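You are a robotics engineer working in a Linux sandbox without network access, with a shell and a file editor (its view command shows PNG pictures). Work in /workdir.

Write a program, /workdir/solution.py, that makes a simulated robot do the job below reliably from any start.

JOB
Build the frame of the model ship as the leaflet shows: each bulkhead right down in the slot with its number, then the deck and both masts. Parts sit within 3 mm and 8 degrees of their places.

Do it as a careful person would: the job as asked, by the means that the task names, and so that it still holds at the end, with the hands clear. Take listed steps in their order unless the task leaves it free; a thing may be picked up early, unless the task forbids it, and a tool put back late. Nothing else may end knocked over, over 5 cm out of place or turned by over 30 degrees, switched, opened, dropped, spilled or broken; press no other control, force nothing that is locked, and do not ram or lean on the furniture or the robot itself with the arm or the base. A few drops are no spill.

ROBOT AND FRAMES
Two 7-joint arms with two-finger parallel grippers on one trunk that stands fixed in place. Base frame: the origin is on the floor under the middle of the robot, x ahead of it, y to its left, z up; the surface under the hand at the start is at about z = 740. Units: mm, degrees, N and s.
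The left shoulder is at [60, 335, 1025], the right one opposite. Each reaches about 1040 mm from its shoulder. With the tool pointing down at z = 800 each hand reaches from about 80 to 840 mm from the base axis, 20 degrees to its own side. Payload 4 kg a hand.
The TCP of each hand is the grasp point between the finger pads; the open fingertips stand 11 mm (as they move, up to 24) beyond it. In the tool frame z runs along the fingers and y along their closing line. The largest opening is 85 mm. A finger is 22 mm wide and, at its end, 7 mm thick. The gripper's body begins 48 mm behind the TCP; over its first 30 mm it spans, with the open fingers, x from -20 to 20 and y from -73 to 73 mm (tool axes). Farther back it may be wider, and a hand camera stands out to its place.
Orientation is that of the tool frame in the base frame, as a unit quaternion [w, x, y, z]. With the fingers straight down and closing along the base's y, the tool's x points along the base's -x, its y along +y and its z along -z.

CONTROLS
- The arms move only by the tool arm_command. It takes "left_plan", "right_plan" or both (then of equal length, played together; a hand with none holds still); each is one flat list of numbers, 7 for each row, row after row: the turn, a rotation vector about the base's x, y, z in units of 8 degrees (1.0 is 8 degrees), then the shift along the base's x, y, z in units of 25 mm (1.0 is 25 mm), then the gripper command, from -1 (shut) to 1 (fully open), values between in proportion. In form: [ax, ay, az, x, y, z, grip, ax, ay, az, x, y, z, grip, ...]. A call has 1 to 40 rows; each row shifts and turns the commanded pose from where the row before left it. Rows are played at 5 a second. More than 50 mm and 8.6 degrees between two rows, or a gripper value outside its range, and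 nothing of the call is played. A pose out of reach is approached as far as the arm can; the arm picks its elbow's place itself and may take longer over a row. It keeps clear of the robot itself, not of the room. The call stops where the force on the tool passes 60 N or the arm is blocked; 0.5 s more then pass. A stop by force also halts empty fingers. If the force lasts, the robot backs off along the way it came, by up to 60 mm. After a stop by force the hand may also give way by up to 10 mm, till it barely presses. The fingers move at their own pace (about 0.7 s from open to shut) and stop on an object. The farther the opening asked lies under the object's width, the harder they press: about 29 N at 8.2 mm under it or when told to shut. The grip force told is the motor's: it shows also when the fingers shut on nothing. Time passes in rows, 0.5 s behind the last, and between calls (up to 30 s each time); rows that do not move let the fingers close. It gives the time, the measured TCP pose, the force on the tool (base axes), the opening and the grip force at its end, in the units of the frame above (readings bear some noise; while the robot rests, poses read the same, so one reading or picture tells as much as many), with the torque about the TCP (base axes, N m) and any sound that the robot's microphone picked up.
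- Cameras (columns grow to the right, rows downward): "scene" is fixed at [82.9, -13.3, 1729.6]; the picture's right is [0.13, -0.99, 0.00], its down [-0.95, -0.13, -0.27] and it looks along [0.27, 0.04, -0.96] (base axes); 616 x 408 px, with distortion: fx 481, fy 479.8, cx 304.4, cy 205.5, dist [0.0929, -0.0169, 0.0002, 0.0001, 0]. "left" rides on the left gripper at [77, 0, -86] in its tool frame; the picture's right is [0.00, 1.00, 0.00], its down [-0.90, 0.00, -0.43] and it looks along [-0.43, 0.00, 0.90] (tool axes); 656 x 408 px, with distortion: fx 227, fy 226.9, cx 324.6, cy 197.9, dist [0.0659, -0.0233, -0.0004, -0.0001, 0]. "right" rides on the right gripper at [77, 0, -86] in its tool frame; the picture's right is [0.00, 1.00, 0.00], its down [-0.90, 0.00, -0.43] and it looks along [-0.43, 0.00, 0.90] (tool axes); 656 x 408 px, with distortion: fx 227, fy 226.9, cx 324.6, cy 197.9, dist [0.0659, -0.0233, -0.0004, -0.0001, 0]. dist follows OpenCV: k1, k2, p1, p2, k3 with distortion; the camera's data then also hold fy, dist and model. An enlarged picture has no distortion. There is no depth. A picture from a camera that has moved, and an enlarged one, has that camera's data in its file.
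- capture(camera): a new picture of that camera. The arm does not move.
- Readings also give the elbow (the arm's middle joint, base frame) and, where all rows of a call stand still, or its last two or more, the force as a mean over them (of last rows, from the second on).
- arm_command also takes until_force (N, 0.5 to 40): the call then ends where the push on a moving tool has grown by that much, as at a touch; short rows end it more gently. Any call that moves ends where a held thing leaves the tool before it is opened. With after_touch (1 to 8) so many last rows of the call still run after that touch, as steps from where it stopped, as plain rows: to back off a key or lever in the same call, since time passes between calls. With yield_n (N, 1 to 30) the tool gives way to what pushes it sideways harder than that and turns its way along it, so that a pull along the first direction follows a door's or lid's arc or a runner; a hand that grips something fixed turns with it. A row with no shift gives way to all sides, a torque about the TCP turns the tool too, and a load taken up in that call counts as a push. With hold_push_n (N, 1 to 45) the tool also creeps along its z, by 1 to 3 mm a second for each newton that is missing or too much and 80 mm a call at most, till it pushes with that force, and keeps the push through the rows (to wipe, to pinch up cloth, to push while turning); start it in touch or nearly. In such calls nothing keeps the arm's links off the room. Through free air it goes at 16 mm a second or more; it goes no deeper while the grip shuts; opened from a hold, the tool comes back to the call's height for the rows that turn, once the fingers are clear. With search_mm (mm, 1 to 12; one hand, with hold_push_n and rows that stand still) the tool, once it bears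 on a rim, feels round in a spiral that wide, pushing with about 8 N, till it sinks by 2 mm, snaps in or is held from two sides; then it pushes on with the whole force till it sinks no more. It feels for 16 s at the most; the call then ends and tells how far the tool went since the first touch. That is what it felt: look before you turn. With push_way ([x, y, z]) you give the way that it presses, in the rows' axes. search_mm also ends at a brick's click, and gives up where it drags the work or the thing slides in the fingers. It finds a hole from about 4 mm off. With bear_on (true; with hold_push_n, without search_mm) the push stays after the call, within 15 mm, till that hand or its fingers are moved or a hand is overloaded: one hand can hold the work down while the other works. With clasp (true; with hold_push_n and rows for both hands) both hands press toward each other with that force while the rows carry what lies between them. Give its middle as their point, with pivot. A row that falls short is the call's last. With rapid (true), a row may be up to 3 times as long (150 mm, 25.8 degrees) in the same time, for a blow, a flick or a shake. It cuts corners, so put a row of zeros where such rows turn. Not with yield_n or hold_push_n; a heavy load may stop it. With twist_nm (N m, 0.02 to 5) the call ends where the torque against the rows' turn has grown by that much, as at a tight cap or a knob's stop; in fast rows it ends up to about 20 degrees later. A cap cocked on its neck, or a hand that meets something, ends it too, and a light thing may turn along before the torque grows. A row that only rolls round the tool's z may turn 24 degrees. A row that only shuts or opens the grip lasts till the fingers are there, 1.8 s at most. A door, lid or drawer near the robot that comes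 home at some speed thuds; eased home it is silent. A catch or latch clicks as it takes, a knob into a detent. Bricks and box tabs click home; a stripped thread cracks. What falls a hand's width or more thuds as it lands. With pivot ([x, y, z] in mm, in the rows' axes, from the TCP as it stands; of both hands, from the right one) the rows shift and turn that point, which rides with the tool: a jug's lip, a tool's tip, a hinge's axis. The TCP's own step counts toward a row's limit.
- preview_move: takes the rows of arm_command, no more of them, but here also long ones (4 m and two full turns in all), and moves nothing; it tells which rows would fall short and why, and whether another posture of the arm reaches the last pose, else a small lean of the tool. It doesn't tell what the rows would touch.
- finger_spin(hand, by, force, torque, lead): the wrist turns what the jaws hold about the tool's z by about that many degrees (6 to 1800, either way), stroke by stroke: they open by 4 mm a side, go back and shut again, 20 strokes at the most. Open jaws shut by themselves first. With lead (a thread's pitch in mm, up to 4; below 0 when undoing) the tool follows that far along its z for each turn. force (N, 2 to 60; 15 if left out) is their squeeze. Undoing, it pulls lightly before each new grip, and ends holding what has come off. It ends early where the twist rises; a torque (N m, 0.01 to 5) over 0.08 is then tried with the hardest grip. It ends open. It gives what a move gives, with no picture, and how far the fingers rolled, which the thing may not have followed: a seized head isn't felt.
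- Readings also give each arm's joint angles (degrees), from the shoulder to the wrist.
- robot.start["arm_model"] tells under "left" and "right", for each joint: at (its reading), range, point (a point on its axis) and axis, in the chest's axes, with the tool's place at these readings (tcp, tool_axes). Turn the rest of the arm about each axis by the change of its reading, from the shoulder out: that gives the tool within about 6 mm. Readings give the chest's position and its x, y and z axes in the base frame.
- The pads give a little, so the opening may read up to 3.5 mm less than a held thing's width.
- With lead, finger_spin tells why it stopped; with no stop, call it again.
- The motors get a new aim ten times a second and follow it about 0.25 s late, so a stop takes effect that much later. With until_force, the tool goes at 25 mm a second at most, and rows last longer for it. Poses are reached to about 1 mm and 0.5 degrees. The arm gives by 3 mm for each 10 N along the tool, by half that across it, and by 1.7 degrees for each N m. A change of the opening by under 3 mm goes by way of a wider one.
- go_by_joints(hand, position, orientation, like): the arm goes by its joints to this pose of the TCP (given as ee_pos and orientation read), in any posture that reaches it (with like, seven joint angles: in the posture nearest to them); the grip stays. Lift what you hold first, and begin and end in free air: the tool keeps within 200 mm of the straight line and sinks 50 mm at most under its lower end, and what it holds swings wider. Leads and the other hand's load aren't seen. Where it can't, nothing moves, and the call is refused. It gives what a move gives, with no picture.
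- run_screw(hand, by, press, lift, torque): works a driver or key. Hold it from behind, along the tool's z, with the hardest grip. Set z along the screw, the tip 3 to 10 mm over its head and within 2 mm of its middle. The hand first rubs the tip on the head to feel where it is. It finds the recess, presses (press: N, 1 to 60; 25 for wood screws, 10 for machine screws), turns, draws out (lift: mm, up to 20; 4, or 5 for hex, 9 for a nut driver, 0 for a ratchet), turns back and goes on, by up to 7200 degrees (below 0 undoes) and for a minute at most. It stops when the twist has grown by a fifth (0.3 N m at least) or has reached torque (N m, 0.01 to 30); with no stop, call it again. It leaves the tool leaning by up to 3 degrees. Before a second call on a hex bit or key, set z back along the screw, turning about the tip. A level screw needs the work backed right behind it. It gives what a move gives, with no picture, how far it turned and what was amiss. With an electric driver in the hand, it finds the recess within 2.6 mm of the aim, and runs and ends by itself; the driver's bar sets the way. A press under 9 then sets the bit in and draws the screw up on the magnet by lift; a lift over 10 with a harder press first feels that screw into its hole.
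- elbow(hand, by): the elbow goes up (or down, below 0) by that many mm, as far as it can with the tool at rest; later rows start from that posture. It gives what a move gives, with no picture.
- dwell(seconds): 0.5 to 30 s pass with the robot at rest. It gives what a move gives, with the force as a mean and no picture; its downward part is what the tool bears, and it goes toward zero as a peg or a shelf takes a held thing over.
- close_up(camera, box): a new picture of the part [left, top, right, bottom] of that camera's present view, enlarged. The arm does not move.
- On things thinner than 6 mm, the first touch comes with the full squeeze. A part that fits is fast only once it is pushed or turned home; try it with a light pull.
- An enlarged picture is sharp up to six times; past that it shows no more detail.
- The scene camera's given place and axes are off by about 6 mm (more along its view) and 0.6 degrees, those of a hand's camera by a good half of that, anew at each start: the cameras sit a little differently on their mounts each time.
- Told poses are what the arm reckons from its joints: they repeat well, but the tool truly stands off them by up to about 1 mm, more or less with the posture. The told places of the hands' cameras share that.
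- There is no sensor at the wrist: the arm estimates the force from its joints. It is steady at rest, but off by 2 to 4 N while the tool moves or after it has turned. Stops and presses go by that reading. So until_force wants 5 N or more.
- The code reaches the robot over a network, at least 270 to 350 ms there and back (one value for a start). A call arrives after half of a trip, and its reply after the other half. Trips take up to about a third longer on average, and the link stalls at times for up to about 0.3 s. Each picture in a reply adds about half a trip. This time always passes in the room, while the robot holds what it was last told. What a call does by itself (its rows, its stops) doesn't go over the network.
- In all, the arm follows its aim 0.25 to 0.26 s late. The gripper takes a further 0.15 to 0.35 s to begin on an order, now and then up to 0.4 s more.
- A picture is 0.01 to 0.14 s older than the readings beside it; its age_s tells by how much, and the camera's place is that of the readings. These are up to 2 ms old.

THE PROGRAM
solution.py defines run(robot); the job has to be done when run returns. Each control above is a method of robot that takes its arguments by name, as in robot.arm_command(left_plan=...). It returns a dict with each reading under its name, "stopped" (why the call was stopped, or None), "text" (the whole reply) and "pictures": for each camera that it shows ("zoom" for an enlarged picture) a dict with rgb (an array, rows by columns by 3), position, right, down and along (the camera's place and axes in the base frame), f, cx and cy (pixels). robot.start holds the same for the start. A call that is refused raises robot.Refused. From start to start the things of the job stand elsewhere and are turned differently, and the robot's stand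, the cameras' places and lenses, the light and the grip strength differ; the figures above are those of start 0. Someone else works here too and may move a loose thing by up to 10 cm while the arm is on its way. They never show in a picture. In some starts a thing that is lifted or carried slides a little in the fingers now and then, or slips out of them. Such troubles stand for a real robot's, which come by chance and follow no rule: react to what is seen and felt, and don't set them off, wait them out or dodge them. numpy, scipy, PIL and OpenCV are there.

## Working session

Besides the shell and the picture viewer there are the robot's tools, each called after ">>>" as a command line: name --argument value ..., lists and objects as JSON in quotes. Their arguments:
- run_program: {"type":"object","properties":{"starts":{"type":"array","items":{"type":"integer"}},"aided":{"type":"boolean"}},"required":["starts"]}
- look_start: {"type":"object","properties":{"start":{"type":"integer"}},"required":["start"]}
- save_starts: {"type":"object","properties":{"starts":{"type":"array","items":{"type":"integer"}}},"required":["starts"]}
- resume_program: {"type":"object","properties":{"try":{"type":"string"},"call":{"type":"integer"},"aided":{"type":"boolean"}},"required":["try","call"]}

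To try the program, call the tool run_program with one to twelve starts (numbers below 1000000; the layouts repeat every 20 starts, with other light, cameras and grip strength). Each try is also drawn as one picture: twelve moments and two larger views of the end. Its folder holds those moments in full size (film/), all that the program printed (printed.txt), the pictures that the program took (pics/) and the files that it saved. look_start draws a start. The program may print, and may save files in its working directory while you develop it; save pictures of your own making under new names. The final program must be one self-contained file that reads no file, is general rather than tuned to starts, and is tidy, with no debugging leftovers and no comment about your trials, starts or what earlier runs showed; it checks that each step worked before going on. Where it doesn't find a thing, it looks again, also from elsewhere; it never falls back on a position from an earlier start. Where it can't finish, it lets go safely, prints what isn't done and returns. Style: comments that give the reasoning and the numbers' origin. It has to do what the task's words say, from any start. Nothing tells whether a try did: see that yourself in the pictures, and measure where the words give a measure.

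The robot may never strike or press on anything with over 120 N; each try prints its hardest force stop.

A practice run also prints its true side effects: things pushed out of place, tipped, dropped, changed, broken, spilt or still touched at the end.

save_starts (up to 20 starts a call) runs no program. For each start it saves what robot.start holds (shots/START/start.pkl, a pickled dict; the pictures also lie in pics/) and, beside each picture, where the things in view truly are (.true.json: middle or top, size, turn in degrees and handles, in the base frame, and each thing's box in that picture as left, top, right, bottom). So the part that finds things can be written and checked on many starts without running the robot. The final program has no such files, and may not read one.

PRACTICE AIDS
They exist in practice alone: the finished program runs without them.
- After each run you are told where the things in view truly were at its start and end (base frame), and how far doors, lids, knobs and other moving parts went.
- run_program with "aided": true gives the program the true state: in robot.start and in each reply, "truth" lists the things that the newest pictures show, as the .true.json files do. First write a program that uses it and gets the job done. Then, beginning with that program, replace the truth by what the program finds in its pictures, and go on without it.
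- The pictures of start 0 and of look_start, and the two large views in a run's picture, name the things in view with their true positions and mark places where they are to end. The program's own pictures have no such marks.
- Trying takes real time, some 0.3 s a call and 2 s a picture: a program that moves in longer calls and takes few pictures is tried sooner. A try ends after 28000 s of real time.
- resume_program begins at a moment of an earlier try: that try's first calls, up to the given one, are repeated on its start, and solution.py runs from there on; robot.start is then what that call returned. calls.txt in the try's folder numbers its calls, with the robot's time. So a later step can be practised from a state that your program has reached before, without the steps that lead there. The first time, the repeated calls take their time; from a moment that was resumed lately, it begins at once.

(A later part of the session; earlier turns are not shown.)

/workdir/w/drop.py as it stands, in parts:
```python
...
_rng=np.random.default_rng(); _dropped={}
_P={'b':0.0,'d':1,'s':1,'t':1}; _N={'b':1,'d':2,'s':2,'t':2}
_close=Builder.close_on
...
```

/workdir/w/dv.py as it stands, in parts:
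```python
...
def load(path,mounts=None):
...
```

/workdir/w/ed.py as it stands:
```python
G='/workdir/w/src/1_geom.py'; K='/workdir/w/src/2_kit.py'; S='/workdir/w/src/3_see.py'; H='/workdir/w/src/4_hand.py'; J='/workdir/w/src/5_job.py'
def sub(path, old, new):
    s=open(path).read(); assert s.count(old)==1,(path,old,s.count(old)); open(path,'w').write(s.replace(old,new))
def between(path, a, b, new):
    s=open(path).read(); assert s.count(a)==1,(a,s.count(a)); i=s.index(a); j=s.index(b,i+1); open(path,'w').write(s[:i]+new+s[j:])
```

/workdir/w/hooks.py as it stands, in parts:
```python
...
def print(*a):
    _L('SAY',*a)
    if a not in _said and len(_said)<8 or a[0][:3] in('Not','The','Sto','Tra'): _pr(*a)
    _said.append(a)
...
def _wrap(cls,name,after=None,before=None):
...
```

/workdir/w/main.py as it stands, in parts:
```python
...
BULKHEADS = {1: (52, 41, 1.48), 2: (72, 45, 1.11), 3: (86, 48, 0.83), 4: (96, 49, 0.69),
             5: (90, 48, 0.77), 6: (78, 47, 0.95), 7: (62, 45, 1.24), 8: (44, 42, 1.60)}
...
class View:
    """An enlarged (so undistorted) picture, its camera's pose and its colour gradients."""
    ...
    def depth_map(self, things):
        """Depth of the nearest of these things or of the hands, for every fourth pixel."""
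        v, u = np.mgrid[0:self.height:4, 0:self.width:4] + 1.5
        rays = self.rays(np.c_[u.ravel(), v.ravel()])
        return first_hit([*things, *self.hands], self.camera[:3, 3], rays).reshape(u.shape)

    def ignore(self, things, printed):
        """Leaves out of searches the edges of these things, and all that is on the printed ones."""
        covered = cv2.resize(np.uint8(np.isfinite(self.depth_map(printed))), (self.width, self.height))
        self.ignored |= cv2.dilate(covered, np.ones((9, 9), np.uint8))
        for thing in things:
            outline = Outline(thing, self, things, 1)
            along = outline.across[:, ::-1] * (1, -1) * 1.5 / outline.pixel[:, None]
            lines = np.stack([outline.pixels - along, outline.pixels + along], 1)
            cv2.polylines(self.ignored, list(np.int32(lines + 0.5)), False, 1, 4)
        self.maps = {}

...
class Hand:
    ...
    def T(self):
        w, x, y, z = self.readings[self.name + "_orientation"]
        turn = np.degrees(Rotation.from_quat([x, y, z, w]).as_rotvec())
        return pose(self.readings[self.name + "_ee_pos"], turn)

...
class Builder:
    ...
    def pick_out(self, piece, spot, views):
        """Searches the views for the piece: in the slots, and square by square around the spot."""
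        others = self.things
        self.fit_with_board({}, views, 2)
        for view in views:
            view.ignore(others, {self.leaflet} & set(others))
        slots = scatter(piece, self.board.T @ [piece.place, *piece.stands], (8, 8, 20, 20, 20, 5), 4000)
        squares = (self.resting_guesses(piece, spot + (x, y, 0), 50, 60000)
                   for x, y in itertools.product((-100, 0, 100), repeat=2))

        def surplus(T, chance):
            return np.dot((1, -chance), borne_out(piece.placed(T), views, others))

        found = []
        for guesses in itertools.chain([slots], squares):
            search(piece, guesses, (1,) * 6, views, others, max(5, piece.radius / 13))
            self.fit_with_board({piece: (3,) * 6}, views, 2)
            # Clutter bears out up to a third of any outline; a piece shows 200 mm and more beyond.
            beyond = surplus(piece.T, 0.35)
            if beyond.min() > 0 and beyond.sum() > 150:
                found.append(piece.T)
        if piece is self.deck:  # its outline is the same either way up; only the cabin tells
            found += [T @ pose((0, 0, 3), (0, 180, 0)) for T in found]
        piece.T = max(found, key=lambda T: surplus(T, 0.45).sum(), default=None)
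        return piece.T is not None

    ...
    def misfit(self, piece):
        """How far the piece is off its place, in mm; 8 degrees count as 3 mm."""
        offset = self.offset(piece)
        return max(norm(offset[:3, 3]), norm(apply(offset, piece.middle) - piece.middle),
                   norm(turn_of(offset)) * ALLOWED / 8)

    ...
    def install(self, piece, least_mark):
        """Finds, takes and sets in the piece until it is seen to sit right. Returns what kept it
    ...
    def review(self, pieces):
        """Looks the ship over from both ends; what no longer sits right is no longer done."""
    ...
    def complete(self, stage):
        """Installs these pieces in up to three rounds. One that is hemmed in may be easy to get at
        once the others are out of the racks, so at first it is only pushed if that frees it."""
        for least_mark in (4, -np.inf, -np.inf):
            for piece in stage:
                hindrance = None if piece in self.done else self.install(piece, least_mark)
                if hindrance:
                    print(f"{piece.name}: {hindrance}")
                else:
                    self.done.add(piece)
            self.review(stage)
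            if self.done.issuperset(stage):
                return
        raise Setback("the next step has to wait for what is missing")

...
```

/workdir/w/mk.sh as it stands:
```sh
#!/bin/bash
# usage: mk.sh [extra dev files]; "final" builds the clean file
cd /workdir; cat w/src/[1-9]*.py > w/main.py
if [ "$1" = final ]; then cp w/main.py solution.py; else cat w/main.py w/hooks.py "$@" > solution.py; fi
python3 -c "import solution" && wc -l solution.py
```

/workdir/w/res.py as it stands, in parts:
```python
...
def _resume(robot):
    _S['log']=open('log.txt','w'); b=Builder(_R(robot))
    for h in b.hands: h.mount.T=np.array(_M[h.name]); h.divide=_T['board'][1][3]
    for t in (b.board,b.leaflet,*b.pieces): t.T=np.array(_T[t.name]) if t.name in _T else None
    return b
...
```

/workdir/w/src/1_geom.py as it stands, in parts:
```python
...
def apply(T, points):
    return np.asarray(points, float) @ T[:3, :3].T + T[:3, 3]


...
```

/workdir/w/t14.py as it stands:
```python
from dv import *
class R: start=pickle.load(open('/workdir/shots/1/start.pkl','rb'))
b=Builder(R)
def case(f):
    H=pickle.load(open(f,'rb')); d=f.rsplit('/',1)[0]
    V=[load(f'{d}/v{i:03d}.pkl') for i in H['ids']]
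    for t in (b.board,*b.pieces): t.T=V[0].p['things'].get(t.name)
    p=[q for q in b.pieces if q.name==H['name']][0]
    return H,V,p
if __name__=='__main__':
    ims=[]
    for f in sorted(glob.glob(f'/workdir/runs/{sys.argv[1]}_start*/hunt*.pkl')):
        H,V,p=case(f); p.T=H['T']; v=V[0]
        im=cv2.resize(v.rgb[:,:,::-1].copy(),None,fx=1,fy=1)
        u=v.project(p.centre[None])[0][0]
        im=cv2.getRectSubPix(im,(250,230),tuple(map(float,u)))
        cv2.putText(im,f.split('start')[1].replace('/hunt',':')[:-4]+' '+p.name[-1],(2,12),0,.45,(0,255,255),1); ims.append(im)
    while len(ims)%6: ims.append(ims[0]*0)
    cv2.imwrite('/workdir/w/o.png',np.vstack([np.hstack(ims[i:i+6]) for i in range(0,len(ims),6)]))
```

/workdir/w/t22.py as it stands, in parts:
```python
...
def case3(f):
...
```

View /workdir/w/o.png

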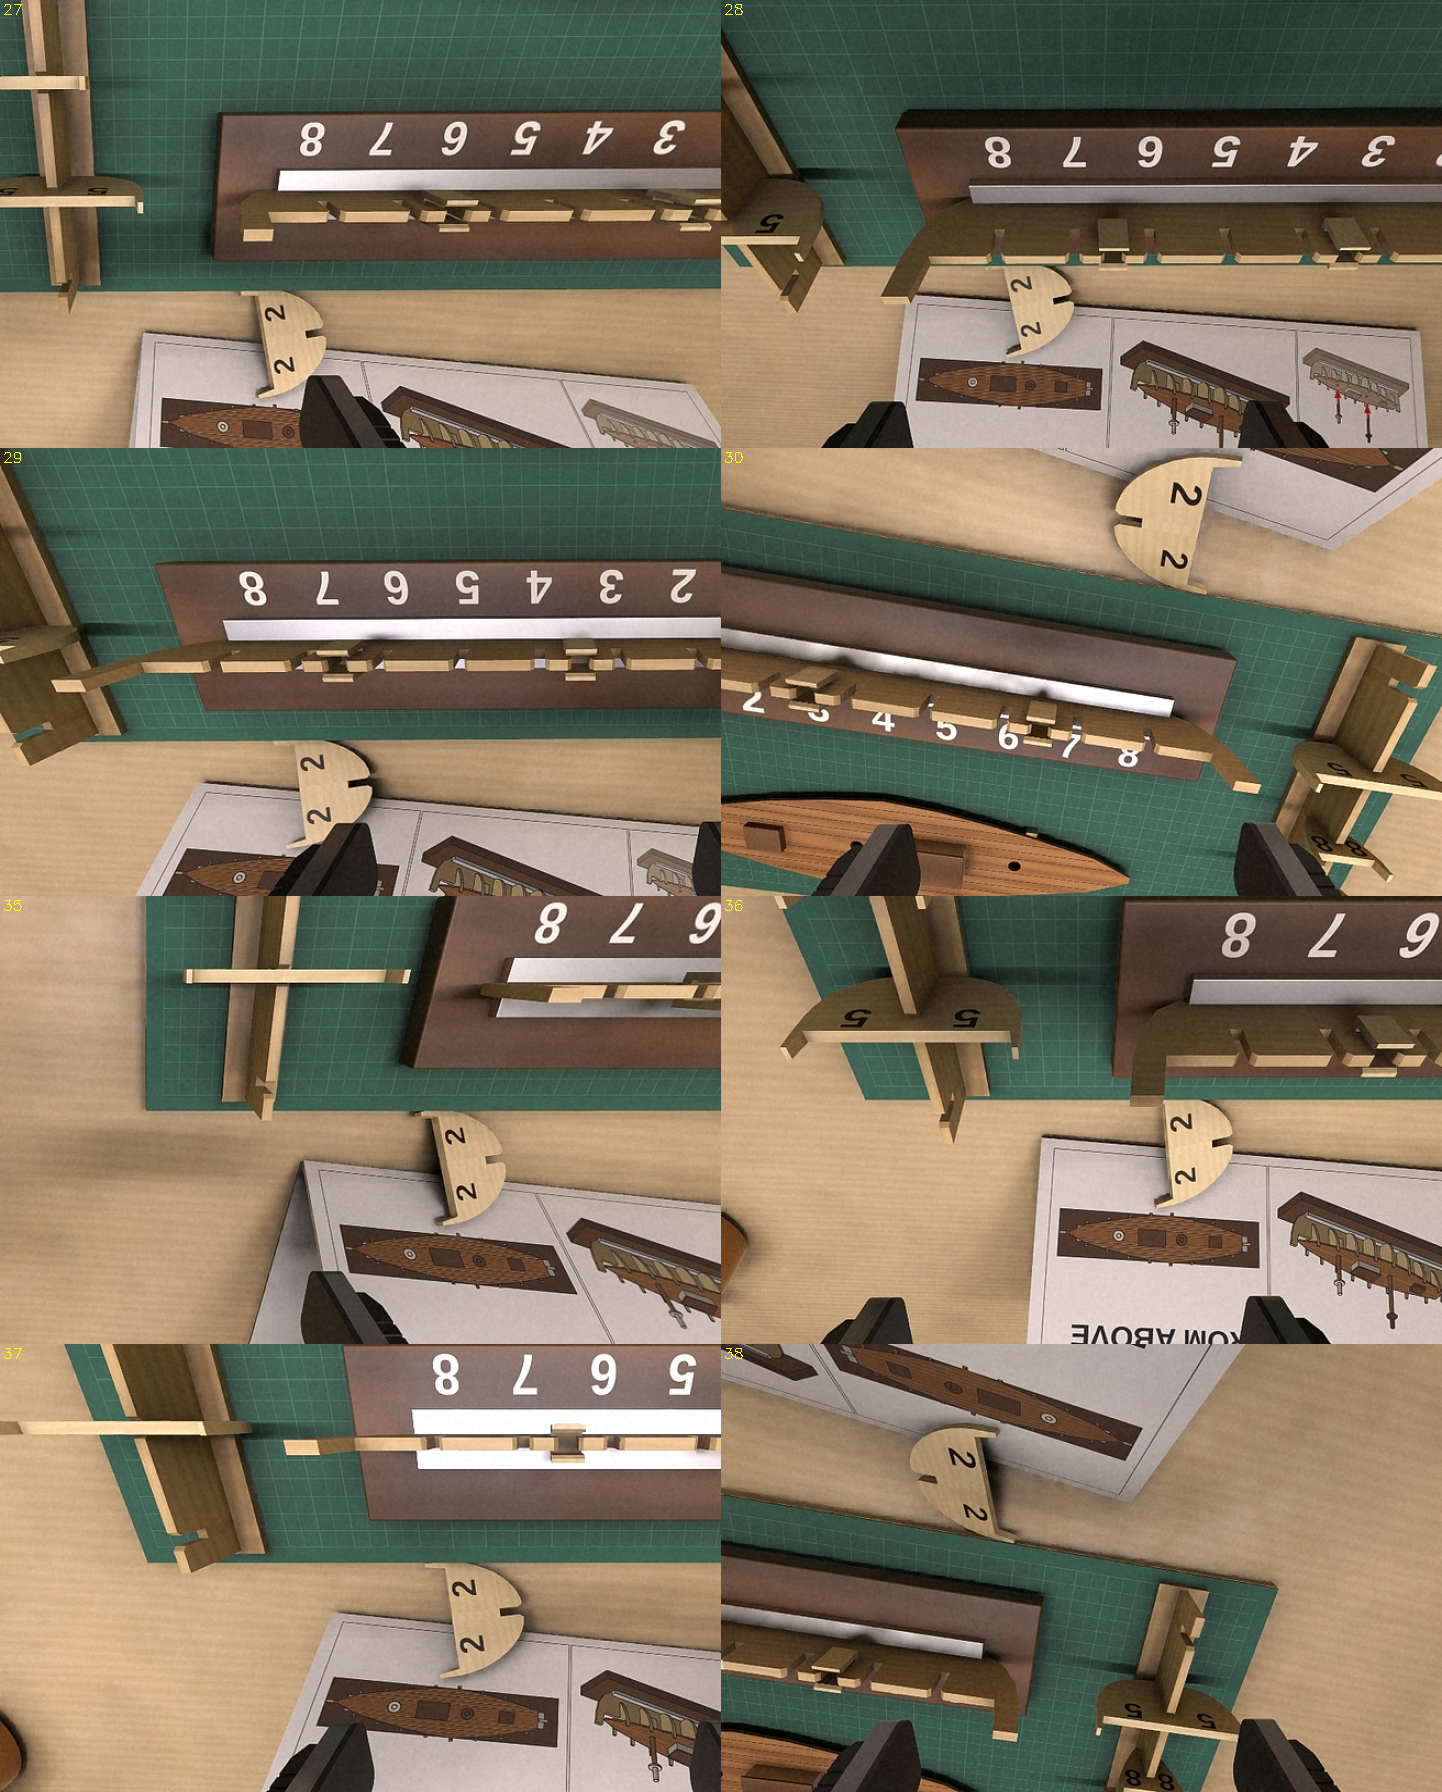

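```bash
cd /workdir/w; cat t17.py t28.py; ls /workdir/runs/*/hunt*.pkl | cut -d/ -f4 | uniq -c
```

```text
from t14 import *
TL={1:(711,-77,-89),3:(701,-119,-95),5:(655,32,-87),7:(650,4,-94),8:(762,-110,-82),12:(777,-32,-87)}
L=Thing('l',[Plate('y',-210,210,[(0,0),(134,265),(193,0)])],4)
def tl(s): return pose((*TL[s][:2],740),(0,0,TL[s][2]+90))@at(-96.5)
if __name__=='__main__':
  ims=[]
  for s in TL:
    M={h:Mount() for h in('left','right')}; last=load(f'/workdir/runs/010_start{s}/v015.pkl').p
    for h in M: M[h].T=last['mounts'][h]
    b.board.T=last['things']['board']
    V=[load(f'/workdir/runs/010_start{s}/v00{i}.pkl',M) for i in (1,2)]
    t=time.time(); r=search(L,scatter(L,b.board.T@at(170,0,-11),(100,300,0,0,0,20),10000),(1,1,0,0,0,1),V,[b.board],8)
    d=inv(tl(s))@L.T; print(s,r,d[:3,3],turn_of(d),agreement(L,V,[b.board],1.5),(inv(b.board.T)@L.T)[:3,3],time.time()-t)
    if s in(1,8): ims.append(np.hstack([draw(v,[L],tol=1.5) for v in V]))
  cv2.imwrite('/workdir/w/o.png',np.vstack(ims))
from t22 import *
L=sys.argv[2:]
for f in L[int(sys.argv[1])::2]:
    f=f'/workdir/runs/{f}.pkl'
    H,V,p,c=case3(f); t=time.time()
    ok=b.pick_out(p,H['spot'],V)
    R=[(round(r),round(float(a),2),round(norm(apply(T,p.middle)-c))) for r,a,T in sorted(b.found,key=lambda x:-x[0])]
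    print(f[-22:-4],p.name,(c-H['spot'])[:2].round(),'none' if not ok else 'OK ' if norm(p.centre-c)<3.5 else 'BAD','true',[r for r in R if r[2]<4][:1],sum(r[2]<4 for r in R),'false',[r for r in R if r[2]>=4 and r[1]>.3][:2],'maxagr',max([r for r in R if r[2]>=4]+[(0,0)],key=lambda r:r[1]),round(time.time()-t),flush=True)
      5 010_start1
      4 010_start12
      5 010_start3
      4 010_start5
     15 010_start7
      4 010_start8
      1 013_start103
     53 014_start0
     24 014_start1
     13 014_start2
      4 014_start3
      6 014_start7
      4 014_start8
      7 015_start0
     52 015_start1
     53 015_start12
     51 015_start4
      6 015_start5
      7 015_start9
      1 016_start111
      2 016_start112
     49 016_start113
```

```bash
cd /workdir/w; cat t14.py | head -30; cat > t30.py <<'E'
# benchmark list of hunts with the truth inside the searched area
from t22 import *
out=[];cnt={}
for f in sorted(glob.glob('/workdir/runs/*/hunt*.pkl')):
    H=pickle.load(open(f,'rb')); d=f.rsplit('/',1)[0]; p=[q for q in b.pieces if q.name==H['name']][0]; c=None
    if 'truth' in H: c=H['truth'] and H['truth']['centre']
    elif '016_start113' in f and p.name=='bulkhead 2': c=(547,-76,759)
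    else:
        for i in H['ids']:
            P=pickle.load(open(f'{d}/v{i:03d}.pkl','rb'))
            if P['truth'] is None: c=apply(H['T'],p.middle); break
            for t in P['truth']:
                if t['name']==p.name or t['name']=='bulkhead' and p in b.bulkheads and t['size'][1]==BULKHEADS[int(p.name[-1])][0]: c=t['centre']
    if c is None: continue
    c=np.array(c,float)
    if abs(c-H['spot'])[:2].max()>140: continue
    k=(d,p.name,tuple((c/12).round())); cnt[k]=cnt.get(k,0)+1
    if cnt[k]<=2:
        B=pickle.load(open(f'{d}/v{H["ids"][0]:03d}.pkl','rb'))['things']['board']
        out.append((f,c)); print(f[14:-4],p.name,apply(inv(B),c).round())
pickle.dump(out,open('bench.pkl','wb')); print(len(out))
E
python3 t30.py
```

```text
from dv import *
class R: start=pickle.load(open('/workdir/shots/1/start.pkl','rb'))
b=Builder(R)
def case(f):
    H=pickle.load(open(f,'rb')); d=f.rsplit('/',1)[0]
    V=[load(f'{d}/v{i:03d}.pkl') for i in H['ids']]
    for t in (b.board,*b.pieces): t.T=V[0].p['things'].get(t.name)
    p=[q for q in b.pieces if q.name==H['name']][0]
    return H,V,p
if __name__=='__main__':
    ims=[]
    for f in sorted(glob.glob(f'/workdir/runs/{sys.argv[1]}_start*/hunt*.pkl')):
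        H,V,p=case(f); p.T=H['T']; v=V[0]
        im=cv2.resize(v.rgb[:,:,::-1].copy(),None,fx=1,fy=1)
        u=v.project(p.centre[None])[0][0]
        im=cv2.getRectSubPix(im,(250,230),tuple(map(float,u)))
        cv2.putText(im,f.split('start')[1].replace('/hunt',':')[:-4]+' '+p.name[-1],(2,12),0,.45,(0,255,255),1); ims.append(im)
    while len(ims)%6: ims.append(ims[0]*0)
    cv2.imwrite('/workdir/w/o.png',np.vstack([np.hstack(ims[i:i+6]) for i in range(0,len(ims),6)]))
010_start1/hunt027 bulkhead 2 [  83. -179.    1.]
010_start1/hunt059 bulkhead 5 [  21. -279.   44.]
010_start1/hunt077 bulkhead 6 [-70. 138.  30.]
010_start1/hunt093 bulkhead 7 [102. -12.   2.]
010_start1/hunt105 bulkhead 8 [ -34. -199.   11.]
010_start12/hunt017 bulkhead 1 [-38. 163.  22.]
010_start12/hunt029 bulkhead 2 [  46. -269.   44.]
010_start12/hunt065 bulkhead 5 [  -6. -269.   42.]
010_start12/hunt091 bulkhead 7 [-68. -94.  31.]
010_start3/hunt017 bulkhead 1 [-58. 268.  45.]
010_start3/hunt059 bulkhead 4 [-12.  96.  86.]
010_start3/hunt077 bulkhead 5 [ -71. -167.   13.]
010_start3/hunt095 bulkhead 6 [-94. 134.  10.]
010_start3/hunt117 bulkhead 8 [ -58. -262.   52.]
010_start5/hunt017 bulkhead 1 [-27. 218.   2.]
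010_start5/hunt063 bulkhead 6 [-55. 135.  16.]
010_start5/hunt075 bulkhead 7 [-137. -101.   28.]
010_start5/hunt093 bulkhead 8 [ -57. -268.   45.]
010_start7/hunt017 bulkhead 1 [-64. 267.  61.]
010_start7/hunt043 bulkhead 5 [  -6. -268.   42.]
010_start7/hunt049 bulkhead 5 [  -0. -234.    7.]
010_start7/hunt079 bulkhead 8 [-113. -116.   12.]
010_start7/hunt095 bulkhead 8 [-113. -116.   12.]
010_start7/hunt121 bulkhead 1 [-70. 267.  53.]
010_start8/hunt027 bulkhead 2 [  29. -147.   48.]
010_start8/hunt043 bulkhead 3 [-11.  63.  92.]
010_start8/hunt227 bulkhead 6 [-65. 120.  12.]
010_start8/hunt249 bulkhead 8 [ -65. -134.   25.]
013_start103/hunt067 bulkhead 6 [-91. 206.  30.]
014_start0/hunt057 bulkhead 5 [  -6. -295.   41.]
014_start0/hunt073 bulkhead 6 [-65.  40.  14.]
014_start0/hunt101 bulkhead 8 [ -78. -128.   18.]
014_start0/hunt127 deck [ 0. -8. 88.]
014_start0/hunt139 short mast [-177. -214.   55.]
014_start0/hunt143 short mast [-177. -214.   55.]
014_start0/hunt207 tall mast [-177.  214.   68.]
014_start1/hunt037 bulkhead 3 [-109. -268.   42.]
014_start1/hunt089 bulkhead 7 [ 53. 223.   3.]
014_start1/hunt135 short mast [ -34. -108.   55.]
014_start1/hunt139 short mast [ -34. -108.   55.]
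014_start1/hunt203 tall mast [-179.  216.   68.]
014_start2/hunt037 bulkhead 3 [-110. -272.   54.]
014_start2/hunt107 deck [-102.   -3.   16.]
014_start2/hunt127 short mast [-178. -215.   54.]
014_start2/hunt143 tall mast [-178.  214.   67.]
014_start2/hunt147 tall mast [-178.  214.   67.]
014_start3/hunt017 bulkhead 1 [-74.  85.   2.]
014_start3/hunt095 bulkhead 8 [ -59. -301.   19.]
014_start3/hunt129 short mast [-178. -214.   53.]
014_start3/hunt145 tall mast [-53.  78.  55.]
014_start7/hunt095 bulkhead 8 [  -3. -215.    2.]
014_start7/hunt117 deck [-75. -16.  40.]
014_start7/hunt121 deck [-75. -16.  40.]
014_start7/hunt141 deck [-82. -16.  23.]
014_start8/hunt087 bulkhead 8 [ -79. -214.    2.]
014_start8/hunt113 deck [-139.   -4.   17.]
014_start8/hunt133 short mast [84. 61.  2.]
015_start0/hunt101 deck [ 7. -6. 95.]
015_start0/hunt107 deck [ 2. -6. 93.]
015_start0/hunt127 short mast [-149. -117.    9.]
015_start0/hunt133 short mast [-21. -59.  92.]
015_start0/hunt149 tall mast [-176.  211.   69.]
015_start0/hunt155 tall mast [-89. 101.   7.]
015_start0/hunt159 tall mast [-90. 101.   9.]
015_start1/hunt101 deck [-139.   -2.   17.]
015_start1/hunt107 deck [-97.  -7.  16.]
015_start1/hunt127 short mast [-48. -93.  43.]
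015_start1/hunt133 short mast [-57. -40.  49.]
015_start1/hunt161 tall mast [-67. 114.  20.]
015_start1/hunt165 tall mast [-67. 115.  20.]
015_start12/hunt101 deck [-139.   -4.   17.]
015_start12/hunt107 deck [-37.  -9.  98.]
015_start12/hunt127 short mast [-104. -122.    8.]
015_start12/hunt145 tall mast [-43.  67.  64.]
015_start12/hunt151 tall mast [ 45. -52.  64.]
015_start12/hunt155 tall mast [ 45. -52.  65.]
015_start12/hunt195 tall mast [119.  19.  -3.]
015_start12/hunt199 tall mast [119.  20.  -2.]
015_start4/hunt103 deck [-139.   -6.   17.]
015_start4/hunt109 deck [-132.   -9.   18.]
015_start4/hunt129 short mast [111.   0.  -3.]
015_start4/hunt137 short mast [109.   0.  -3.]
015_start4/hunt195 tall mast [-219.  179.    2.]
015_start5/hunt101 deck [-138.   -4.   18.]
015_start5/hunt107 deck [-139.   -6.   19.]
015_start5/hunt127 short mast [-159. -136.    8.]
015_start5/hunt133 short mast [-85. -59.   9.]
015_start5/hunt153 tall mast [-70. 136.  19.]
015_start5/hunt157 tall mast [-71. 137.  20.]
015_start9/hunt101 deck [-139.   -4.   18.]
015_start9/hunt107 deck [-117.   -4.   18.]
015_start9/hunt127 short mast [-136. -190.   18.]
015_start9/hunt145 tall mast [-179.  216.   69.]
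015_start9/hunt151 tall mast [23.  6. 86.]
015_start9/hunt155 tall mast [23.  7. 86.]
016_start111/hunt125 tall mast [-177.  214.   68.]
016_start112/hunt083 bulkhead 7 [-72. -95.   3.]
016_start113/hunt027 bulkhead 2 [ 104. -126.    9.]
016_start113/hunt031 bulkhead 2 [ 105. -126.    9.]
016_start113/hunt127 bulkhead 6 [-54. 179.  17.]
100
```

```bash
cd /workdir/w; cat > t31.py <<'E'
# t31.py part variant minx [filter]
from t22 import *
part,var,minx=int(sys.argv[1]),sys.argv[2],float(sys.argv[3])
if 'A' in var:
    _ig=View.ignore; View.ignore=lambda s,t,p:_ig(s,t,[])
log=[]; _bo=main.borne_out
def bo(t,*a,**k):
    r=_bo(t,*a,**k); log.append((t.centre,r)); return r
main.borne_out=bo
n=0
for f,c in pickle.load(open('bench.pkl','rb')):
    if len(sys.argv)>4 and not any(s in f for s in sys.argv[4:]): continue
    H,V,p,_=case3(f)
    if apply(inv(b.board.T),H['spot'])[0]<minx: continue
    n+=1
    if n%2!=part: continue
    t=time.time(); log.clear(); ok=b.pick_out(p,H['spot'],V)
    R=sorted({(round(float((r[0]-.35*r[1]).sum())),round(float((r[0]/(r[1]+1)).min()),2),round(norm(x-c))) for x,r in log})[::-1]
    print(f[14:-4],p.name,apply(inv(b.board.T),c).round(),'none' if not ok else 'OK ' if norm(p.centre-c)<4 else 'BAD','true',[r for r in R if r[2]<=4][:1],sum(r[2]<=4 for r in R),'false',[r for r in R if r[2]>4][:2],round(time.time()-t),flush=True)
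E
cat > b31.sh <<'E'
export OMP_NUM_THREADS=1; cd /workdir/w; python3 t31.py 0 "$@" > a.txt & sleep 1; python3 t31.py 1 "$@" > b.txt; wait; cat a.txt b.txt | sort
E
bash b31.sh 0 -999 016_start113/hunt0; bash b31.sh A -40
```

```text
Still running in the background as job /tmp/bash_jobs.1000/bc80188efbd0 (pid 6013).Traceback (most recent call last):
  File "/workdir/w/t31.py", line 13, in <module>
    H,V,p,_=case3(f)
            ~~~~~^^^
  File "/workdir/w/t22.py", line 11, in case3
    if v.p['truth'] is None: c=apply(H['T'],p.middle); break
                               ~~~~~^^^^^^^^^^^^^^^^^
  File "/workdir/w/main.py", line 52, in apply
    return np.asarray(points, float) @ T[:3, :3].T + T[:3, 3]
                                       ~^^^^^^^^
TypeError: 'NoneType' object is not subscriptable
Traceback (most recent call last):
  File "/workdir/w/t31.py", line 13, in <module>
    H,V,p,_=case3(f)
            ~~~~~^^^
  File "/workdir/w/t22.py", line 11, in case3
    if v.p['truth'] is None: c=apply(H['T'],p.middle); break
                               ~~~~~^^^^^^^^^^^^^^^^^
  File "/workdir/w/main.py", line 52, in apply
    return np.asarray(points, float) @ T[:3, :3].T + T[:3, 3]
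                                       ~^^^^^^^^
TypeError: 'NoneType' object is not subscriptable
```

```bash
cd /workdir/w; cat /tmp/bash_jobs.1000/bc80188efbd0/stdout; sed -i "s/if v.p\['truth'\] is None: c=apply(H\['T'\],p.middle); break/if v.p['truth'] is None: c=None if H['T'] is None else apply(H['T'],p.middle); break/" t22.py; bash b31.sh 0 -999 016_start113/hunt0; bash b31.sh A -999 016_start113/hunt0
```

```text
010_start1/hunt027 bulkhead 2 [  83. -179.    1.] OK  true [(407, 0.72, 2)] 5 false [(55, 0.69, 213), (51, 0.52, 272)] 37
010_start1/hunt059 bulkhead 5 [  21. -279.   45.] OK  true [(261, 0.62, 1)] 2 false [(112, 0.54, 160), (6, 0.37, 259)] 37
010_start1/hunt093 bulkhead 7 [103. -12.   2.] OK  true [(369, 0.74, 1)] 2 false [(80, 0.46, 168), (75, 0.43, 159)] 39
010_start1/hunt105 bulkhead 8 [ -33. -199.   11.] OK  true [(472, 0.82, 1)] 2 false [(118, 0.56, 141), (69, 0.45, 74)] 39
010_start12/hunt017 bulkhead 1 [-38. 163.  22.] OK  true [(320, 0.66, 1)] 2 false [(117, 0.53, 102), (116, 0.66, 201)] 38
010_start12/hunt029 bulkhead 2 [  46. -269.   43.] OK  true [(312, 0.68, 1)] 4 false [(97, 0.49, 180), (14, 0.62, 142)] 37
010_start12/hunt065 bulkhead 5 [  -6. -269.   42.] OK  true [(494, 0.78, 1)] 4 false [(187, 0.65, 212), (74, 0.56, 142)] 38
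010_start12/hunt091 bulkhead 7 [-67. -94.  31.] OK  true [(424, 0.8, 1)] 2 false [(168, 0.63, 248), (149, 0.61, 202)] 40
010_start3/hunt059 bulkhead 4 [-12.  96.  86.] OK  true [(379, 0.61, 1)] 2 false [(124, 0.52, 132), (109, 0.46, 89)] 38
010_start3/hunt077 bulkhead 5 [ -71. -167.   13.] OK  true [(743, 0.86, 0)] 4 false [(110, 0.47, 239), (38, 0.39, 218)] 40
010_start5/hunt017 bulkhead 1 [-26. 218.   2.] OK  true [(461, 0.79, 1)] 3 false [(140, 0.62, 183), (137, 0.6, 231)] 36
010_start5/hunt075 bulkhead 7 [-136. -101.   27.] none true [(107, 0.73, 2)] 1 false [(131, 0.52, 248), (109, 0.56, 91)] 37
010_start7/hunt043 bulkhead 5 [  -6. -268.   43.] OK  true [(466, 0.76, 0)] 4 false [(109, 0.46, 102), (48, 0.59, 207)] 36
010_start7/hunt049 bulkhead 5 [  -0. -234.    7.] OK  true [(447, 0.66, 1)] 2 false [(210, 0.62, 273), (203, 0.62, 273)] 37
010_start7/hunt079 bulkhead 8 [-113. -116.   12.] OK  true [(274, 0.85, 1)] 2 false [(114, 0.66, 269), (87, 0.49, 220)] 38
010_start8/hunt027 bulkhead 2 [  29. -147.   49.] OK  true [(353, 0.73, 1)] 3 false [(53, 0.4, 139), (51, 0.41, 123)] 38
010_start8/hunt043 bulkhead 3 [-10.  63.  92.] OK  true [(367, 0.66, 1)] 4 false [(132, 0.57, 167), (131, 0.53, 150)] 36
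010_start8/hunt249 bulkhead 8 [ -65. -134.   25.] OK  true [(397, 0.83, 1)] 1 false [(112, 0.54, 19), (81, 0.56, 209)] 35
014_start0/hunt057 bulkhead 5 [  -6. -294.   42.] OK  true [(362, 0.69, 1)] 2 false [(81, 0.44, 222), (44, 0.52, 241)] 36
014_start0/hunt073 bulkhead 6 [-65.  40.  14.] OK  true [(667, 0.84, 1)] 2 false [(131, 0.5, 70), (98, 0.49, 201)] 38
014_start0/hunt101 bulkhead 8 [ -77. -128.   18.] OK  true [(341, 0.78, 1)] 1 false [(105, 0.47, 155), (59, 0.71, 129)] 39
014_start0/hunt127 deck [ 1. -7. 88.] OK  true [(961, 0.58, 1)] 4 false [(782, 0.62, 16), (774, 0.61, 16)] 41
014_start1/hunt089 bulkhead 7 [ 53. 223.   3.] OK  true [(476, 0.75, 1)] 2 false [(94, 0.53, 125), (69, 0.73, 209)] 37
014_start1/hunt135 short mast [ -34. -109.   56.] OK  true [(427, 0.67, 1)] 2 false [(59, 0.22, 160), (3, 0.26, 192)] 39
014_start2/hunt107 deck [-101.   -3.   16.] OK  true [(2225, 0.85, 1)] 6 false [(1757, 0.89, 15), (1743, 0.89, 15)] 38
014_start3/hunt017 bulkhead 1 [-74.  85.   2.] OK  true [(460, 0.8, 1)] 3 false [(118, 0.58, 215), (70, 0.45, 187)] 37
014_start3/hunt145 tall mast [-53.  79.  57.] OK  true [(475, 0.58, 1)] 2 false [(85, 0.27, 118), (42, 0.25, 85)] 38
014_start7/hunt095 bulkhead 8 [  -3. -215.    3.] OK  true [(429, 0.79, 1)] 4 false [(110, 0.54, 180), (102, 0.61, 164)] 36
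014_start7/hunt117 deck [-74. -14.  40.] OK  true [(996, 0.59, 2)] 3 false [(849, 0.62, 16), (818, 0.61, 16)] 39
014_start8/hunt133 short mast [84. 60.  2.] none true [] 0 false [(104, 0.21, 162), (76, 0.12, 270)] 37
015_start0/hunt101 deck [ 7. -6. 95.] OK  true [(1059, 0.61, 1)] 3 false [(923, 0.66, 15), (810, 0.62, 15)] 38
015_start0/hunt107 deck [ 2. -6. 93.] OK  true [(975, 0.59, 1)] 3 false [(758, 0.61, 16), (756, 0.61, 16)] 38
015_start0/hunt133 short mast [-21. -57.  92.] OK  true [(416, 0.6, 1)] 2 false [(199, 0.39, 61), (173, 0.37, 61)] 36
015_start1/hunt107 deck [-97.  -7.  15.] OK  true [(2250, 0.86, 1)] 4 false [(1746, 0.89, 15), (1740, 0.89, 15)] 37
015_start1/hunt127 short mast [-48. -94.  44.] OK  true [(383, 0.62, 1)] 2 false [(100, 0.21, 97), (18, 0.32, 223)] 40
015_start1/hunt133 short mast [-56. -38.  49.] OK  true [(507, 0.66, 2)] 2 false [(216, 0.39, 6), (206, 0.39, 6)] 41
015_start12/hunt107 deck [-37.  -9.  98.] OK  true [(1450, 0.73, 1)] 3 false [(1150, 0.77, 15), (1144, 0.77, 15)] 40
015_start12/hunt145 tall mast [-43.  68.  65.] OK  true [(457, 0.69, 1)] 2 false [(194, 0.1, 242), (189, 0.16, 90)] 38
015_start12/hunt151 tall mast [ 45. -52.  65.] none true [] 0 false [(213, 0.15, 124), (195, 0.11, 81)] 39
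015_start12/hunt195 tall mast [119.  20.  -3.] OK  true [(389, 0.64, 1)] 1 false [(122, 0.15, 174), (101, 0.17, 138)] 38
015_start12/hunt199 tall mast [118.  20.  -3.] OK  true [(216, 0.49, 3)] 2 false [(48, 0.34, 32), (21, 0.11, 124)] 36
015_start4/hunt129 short mast [110.  -0.  -3.] OK  true [(230, 0.56, 3)] 1 false [(200, 0.13, 168), (177, 0.49, 60)] 37
015_start4/hunt137 short mast [110.  -0.  -3.] OK  true [(389, 0.69, 1)] 4 false [(148, 0.43, 61), (45, 0.14, 68)] 46
015_start9/hunt151 tall mast [23.  7. 86.] OK  true [(439, 0.61, 1)] 2 false [(117, 0.46, 141), (49, 0.12, 165)] 45
016_start113/hunt027 bulkhead 2 [ 105. -126.    9.] none true [(121, 0.45, 2)] 1 false [(-34, 0.22, 139), (-50, 0.29, 21)] 42
016_start113/hunt031 bulkhead 2 [ 104. -126.    8.] none true [(103, 0.44, 1)] 1 false [(66, 0.42, 6), (56, 0.71, 197)] 43
016_start113/hunt027 bulkhead 2 [ 105. -126.    9.] OK  true [(485, 0.77, 2)] 2 false [(68, 0.45, 195), (36, 0.39, 54)] 42
016_start113/hunt031 bulkhead 2 [ 104. -126.    8.] OK  true [(549, 0.81, 1)] 2 false [(36, 0.39, 96), (7, 0.39, 202)] 40
```

```bash
cd /workdir/w; python3 - <<'E'
from ed import *
sub(S,'''    def ignore(self, things, printed):
        """Leaves out of searches the edges of these things, and all that is on the printed ones."""
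        covered = cv2.resize(np.uint8(np.isfinite(self.depth_map(printed))), (self.width, self.height))
        self.ignored |= cv2.dilate(covered, np.ones((9, 9), np.uint8))
''','''    def ignore(self, things):
        """Leaves the edges of these things out of searches: they are accounted for."""
''')
sub(J,"view.ignore(others, {self.leaflet} & set(others))","view.ignore(others)")
E
cat res.py; echo ----; cat x.py; grep -n -B2 -A3 "left the tool" ../runs/016_start113/calls.txt | cut -c1-200 | head -20; sed -n 60,75p ../runs/016_start113/calls.txt | cut -c1-160
```

```text
# res.py RUNDIR VIEWID : state literals for resuming; prints the call number of that picture
import sys,pickle,numpy as np
d,i=sys.argv[1],int(sys.argv[2]); p=pickle.load(open(f'/workdir/runs/{d}/v{i:03d}.pkl','rb'))
open('/workdir/w/resume.py','w').write(f'''

_M={ {k:v.tolist() for k,v in p['mounts'].items()} }
_T={ {k:v.tolist() for k,v in p['things'].items()} }
class _R:
    def __init__(s,r):
        s.r=r; s.start=dict(r.start); s.start['pictures']={{h:r.capture(camera=h)['pictures'][h] for h in('left','right')}}
    def __getattr__(s,k): return getattr(s.r,k)
def _resume(robot):
    _S['log']=open('log.txt','w'); b=Builder(_R(robot))
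    for h in b.hands: h.mount.T=np.array(_M[h.name]); h.divide=_T['board'][1][3]
    for t in (b.board,b.leaflet,*b.pieces): t.T=np.array(_T[t.name]) if t.name in _T else None
    return b
''')
print(p['state']['t'])
----
def run(robot):
    b=_resume(robot); h=b.hands[0]; p=b.bulkheads[0]; B=b.board.T
    def tr(tag):
        h.look(apply(h.T,(0,0,25)),50)
        t=[t for t in h.readings['truth'] if t['name']=='bulkhead' and t['size'][1]==52]
        k=[t for t in h.readings['truth'] if t['name']=='keel']
        _pr(tag,_rel(h.T)[:3,3],h.readings['left_wrist_force'],[apply(inv(B),x['centre']) for x in t],[x['centre'] for x in k],h.readings['stopped'])
    b.travel(h,B@h.upright(-31,213,60),0)
    h.move(B@h.upright(-31,213,20),step=2,until_force=5); tr('touch')
    h.move(h.aim,h.aim,h.aim,hold_push_n=5); tr('press')
    h.move(at(-40)@h.aim,step=4,hold_push_n=5); tr('drag40')
    h.move(at(0,-40)@h.aim,step=4,hold_push_n=5); tr('dragy')
    h.move(*[h.aim@turned(z=-a) for a in range(4,44,4)],hold_push_n=5); tr('turn40')
    h.move(at(z=40)@h.aim); tr('up')
60 100.5 s close_up
61 102.7 s arm_command
62 103.0 s close_up
63 103.7 s preview_move
64 105.4 s arm_command
65 108.3 s arm_command
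66 109.7 s arm_command
67 112.7 s arm_command
68 115.4 s arm_command
69 117.5 s arm_command
70 118.5 s arm_command
71 118.8 s close_up
72 121.0 s arm_command
73 121.3 s close_up
74 123.8 s arm_command
75 124.2 s close_up
```

```bash
cd /workdir/w; python3 res.py 016_start113 27; cat > x.py <<'E'
def run(robot):
    b=_resume(robot)
    for p in b.pieces:
        if p.T is not None and b.misfit(p)<3: b.done.add(p)
    for p in b.pieces:
        if p.T is None:
            p.last_seen=min((h.T[:3,3] for h in b.hands),key=lambda x:abs(x[1]-b.board.T[1,3]))
            print(p.name,b.install(p,-np.inf)); print('misfit',p.T is not None and b.misfit(p))
E
cd ..; w/mk.sh w/resume.py w/x.py
```

```text
118.5
1589 solution.py
```

>>> resume_program --try "016_start113" --call 68 --aided true

```text
start 113: the program ran to its end; ended at 217 s after 45 calls; force stops 0; side effects: none; picture: runs/017_start113/film.png
truly, at the start (base frame, mm): bulkhead middle [385.0, 318.0, 796.0], turned 0.0 degrees; bulkhead middle [489.0, -218.0, 794.0], turned 0.0 degrees; bulkhead middle [333.0, -218.0, 793.0], turned 0.0 degrees; bulkhead middle [437.0, 318.0, 792.0], turned 0.0 degrees; bulkhead middle [437.0, -218.0, 793.0], turned 0.0 degrees; bulkhead middle [333.0, 318.0, 793.0], turned 0.0 degrees; bulkhead middle [489.0, 318.0, 794.0], turned 0.0 degrees; bulkhead middle [385.0, -218.0, 796.0], turned 0.0 degrees; deck middle [303.0, 49.0, 768.0], turned -90.0 degrees; tall mast middle [265.0, 265.0, 819.0], turned -90.0 degrees; short mast middle [265.0, -165.0, 805.0], turned -90.0 degrees; keel middle [443.0, 50.0, 798.0], turned -90.0 degrees; ship leaflet middle [670.0, 23.0, 873.0], turned -97.0 degrees; ship project board middle [375.0, 50.0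, 770.0], turned -90.0 degrees; red tape gun middle [619.0, -506.0, 769.0], turned 10.0 degrees
truly, at the end (base frame, mm): bulkhead middle [443.0, 183.0, 814.0], turned -90.0 degrees; bulkhead middle [443.0, 145.0, 812.0], turned 90.0 degrees; bulkhead middle [333.0, -218.0, 793.0], turned 0.0 degrees; bulkhead middle [437.0, 318.0, 792.0], turned 0.0 degrees; bulkhead middle [437.0, -218.0, 793.0], turned 0.0 degrees; bulkhead middle [333.0, 318.0, 793.0], turned 0.0 degrees; bulkhead middle [489.0, 318.0, 794.0], turned 0.0 degrees; bulkhead middle [385.0, -218.0, 796.0], turned 0.0 degrees; deck middle [303.0, 49.0, 768.0], turned -90.0 degrees; tall mast middle [265.0, 265.0, 819.0], turned -90.0 degrees; short mast middle [265.0, -165.0, 805.0], turned -90.0 degrees; keel middle [443.0, 50.0, 798.0], turned -90.0 degrees; ship project board middle [375.0, 50.0, 770.0], turned -90.0 degrees; ship leaflet middle [670.0, 23.0, 873.0], turned -97.0 degrees
truly, parts that move: brown carton left top flap turns from 90 (shut) to 0 (open) degrees: 0 at the start, 0 to 0 on the way, 0 at the end; brown carton left wall turns from 90 (shut) to 0 (open) degrees: 2 at the start, 2 to 2 on the way, 2 at the end
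bulkhead 2 None
misfit 0.1619256333013361
```

```bash
cd /workdir/w; python3 - <<'E'
from ed import *
sub(J,"""            self.review(stage)
""","""            with contextlib.suppress(Setback):  # each piece has had its own check already
                self.review(stage)
""")
sub('drop.py',"_P={'b':0.0,'d':1,'s':1,'t':1}; _N={'b':1,'d':2,'s':2,'t':2}","_P={'b':0.5,'d':0.5,'s':1,'t':1}; _N={'b':1,'d':1,'s':2,'t':2}")
open('drop.py','a').write('''
_miss=[0]
def _cut(b,r,*a):
    _miss[0]=0 if r else _miss[0]+1
    if _miss[0]>6: raise RuntimeError('cut')
_wrap(Builder,'pick_out',_cut)
''')
E
cd ..; w/mk.sh w/drop.py
```

```text
1599 solution.py
```

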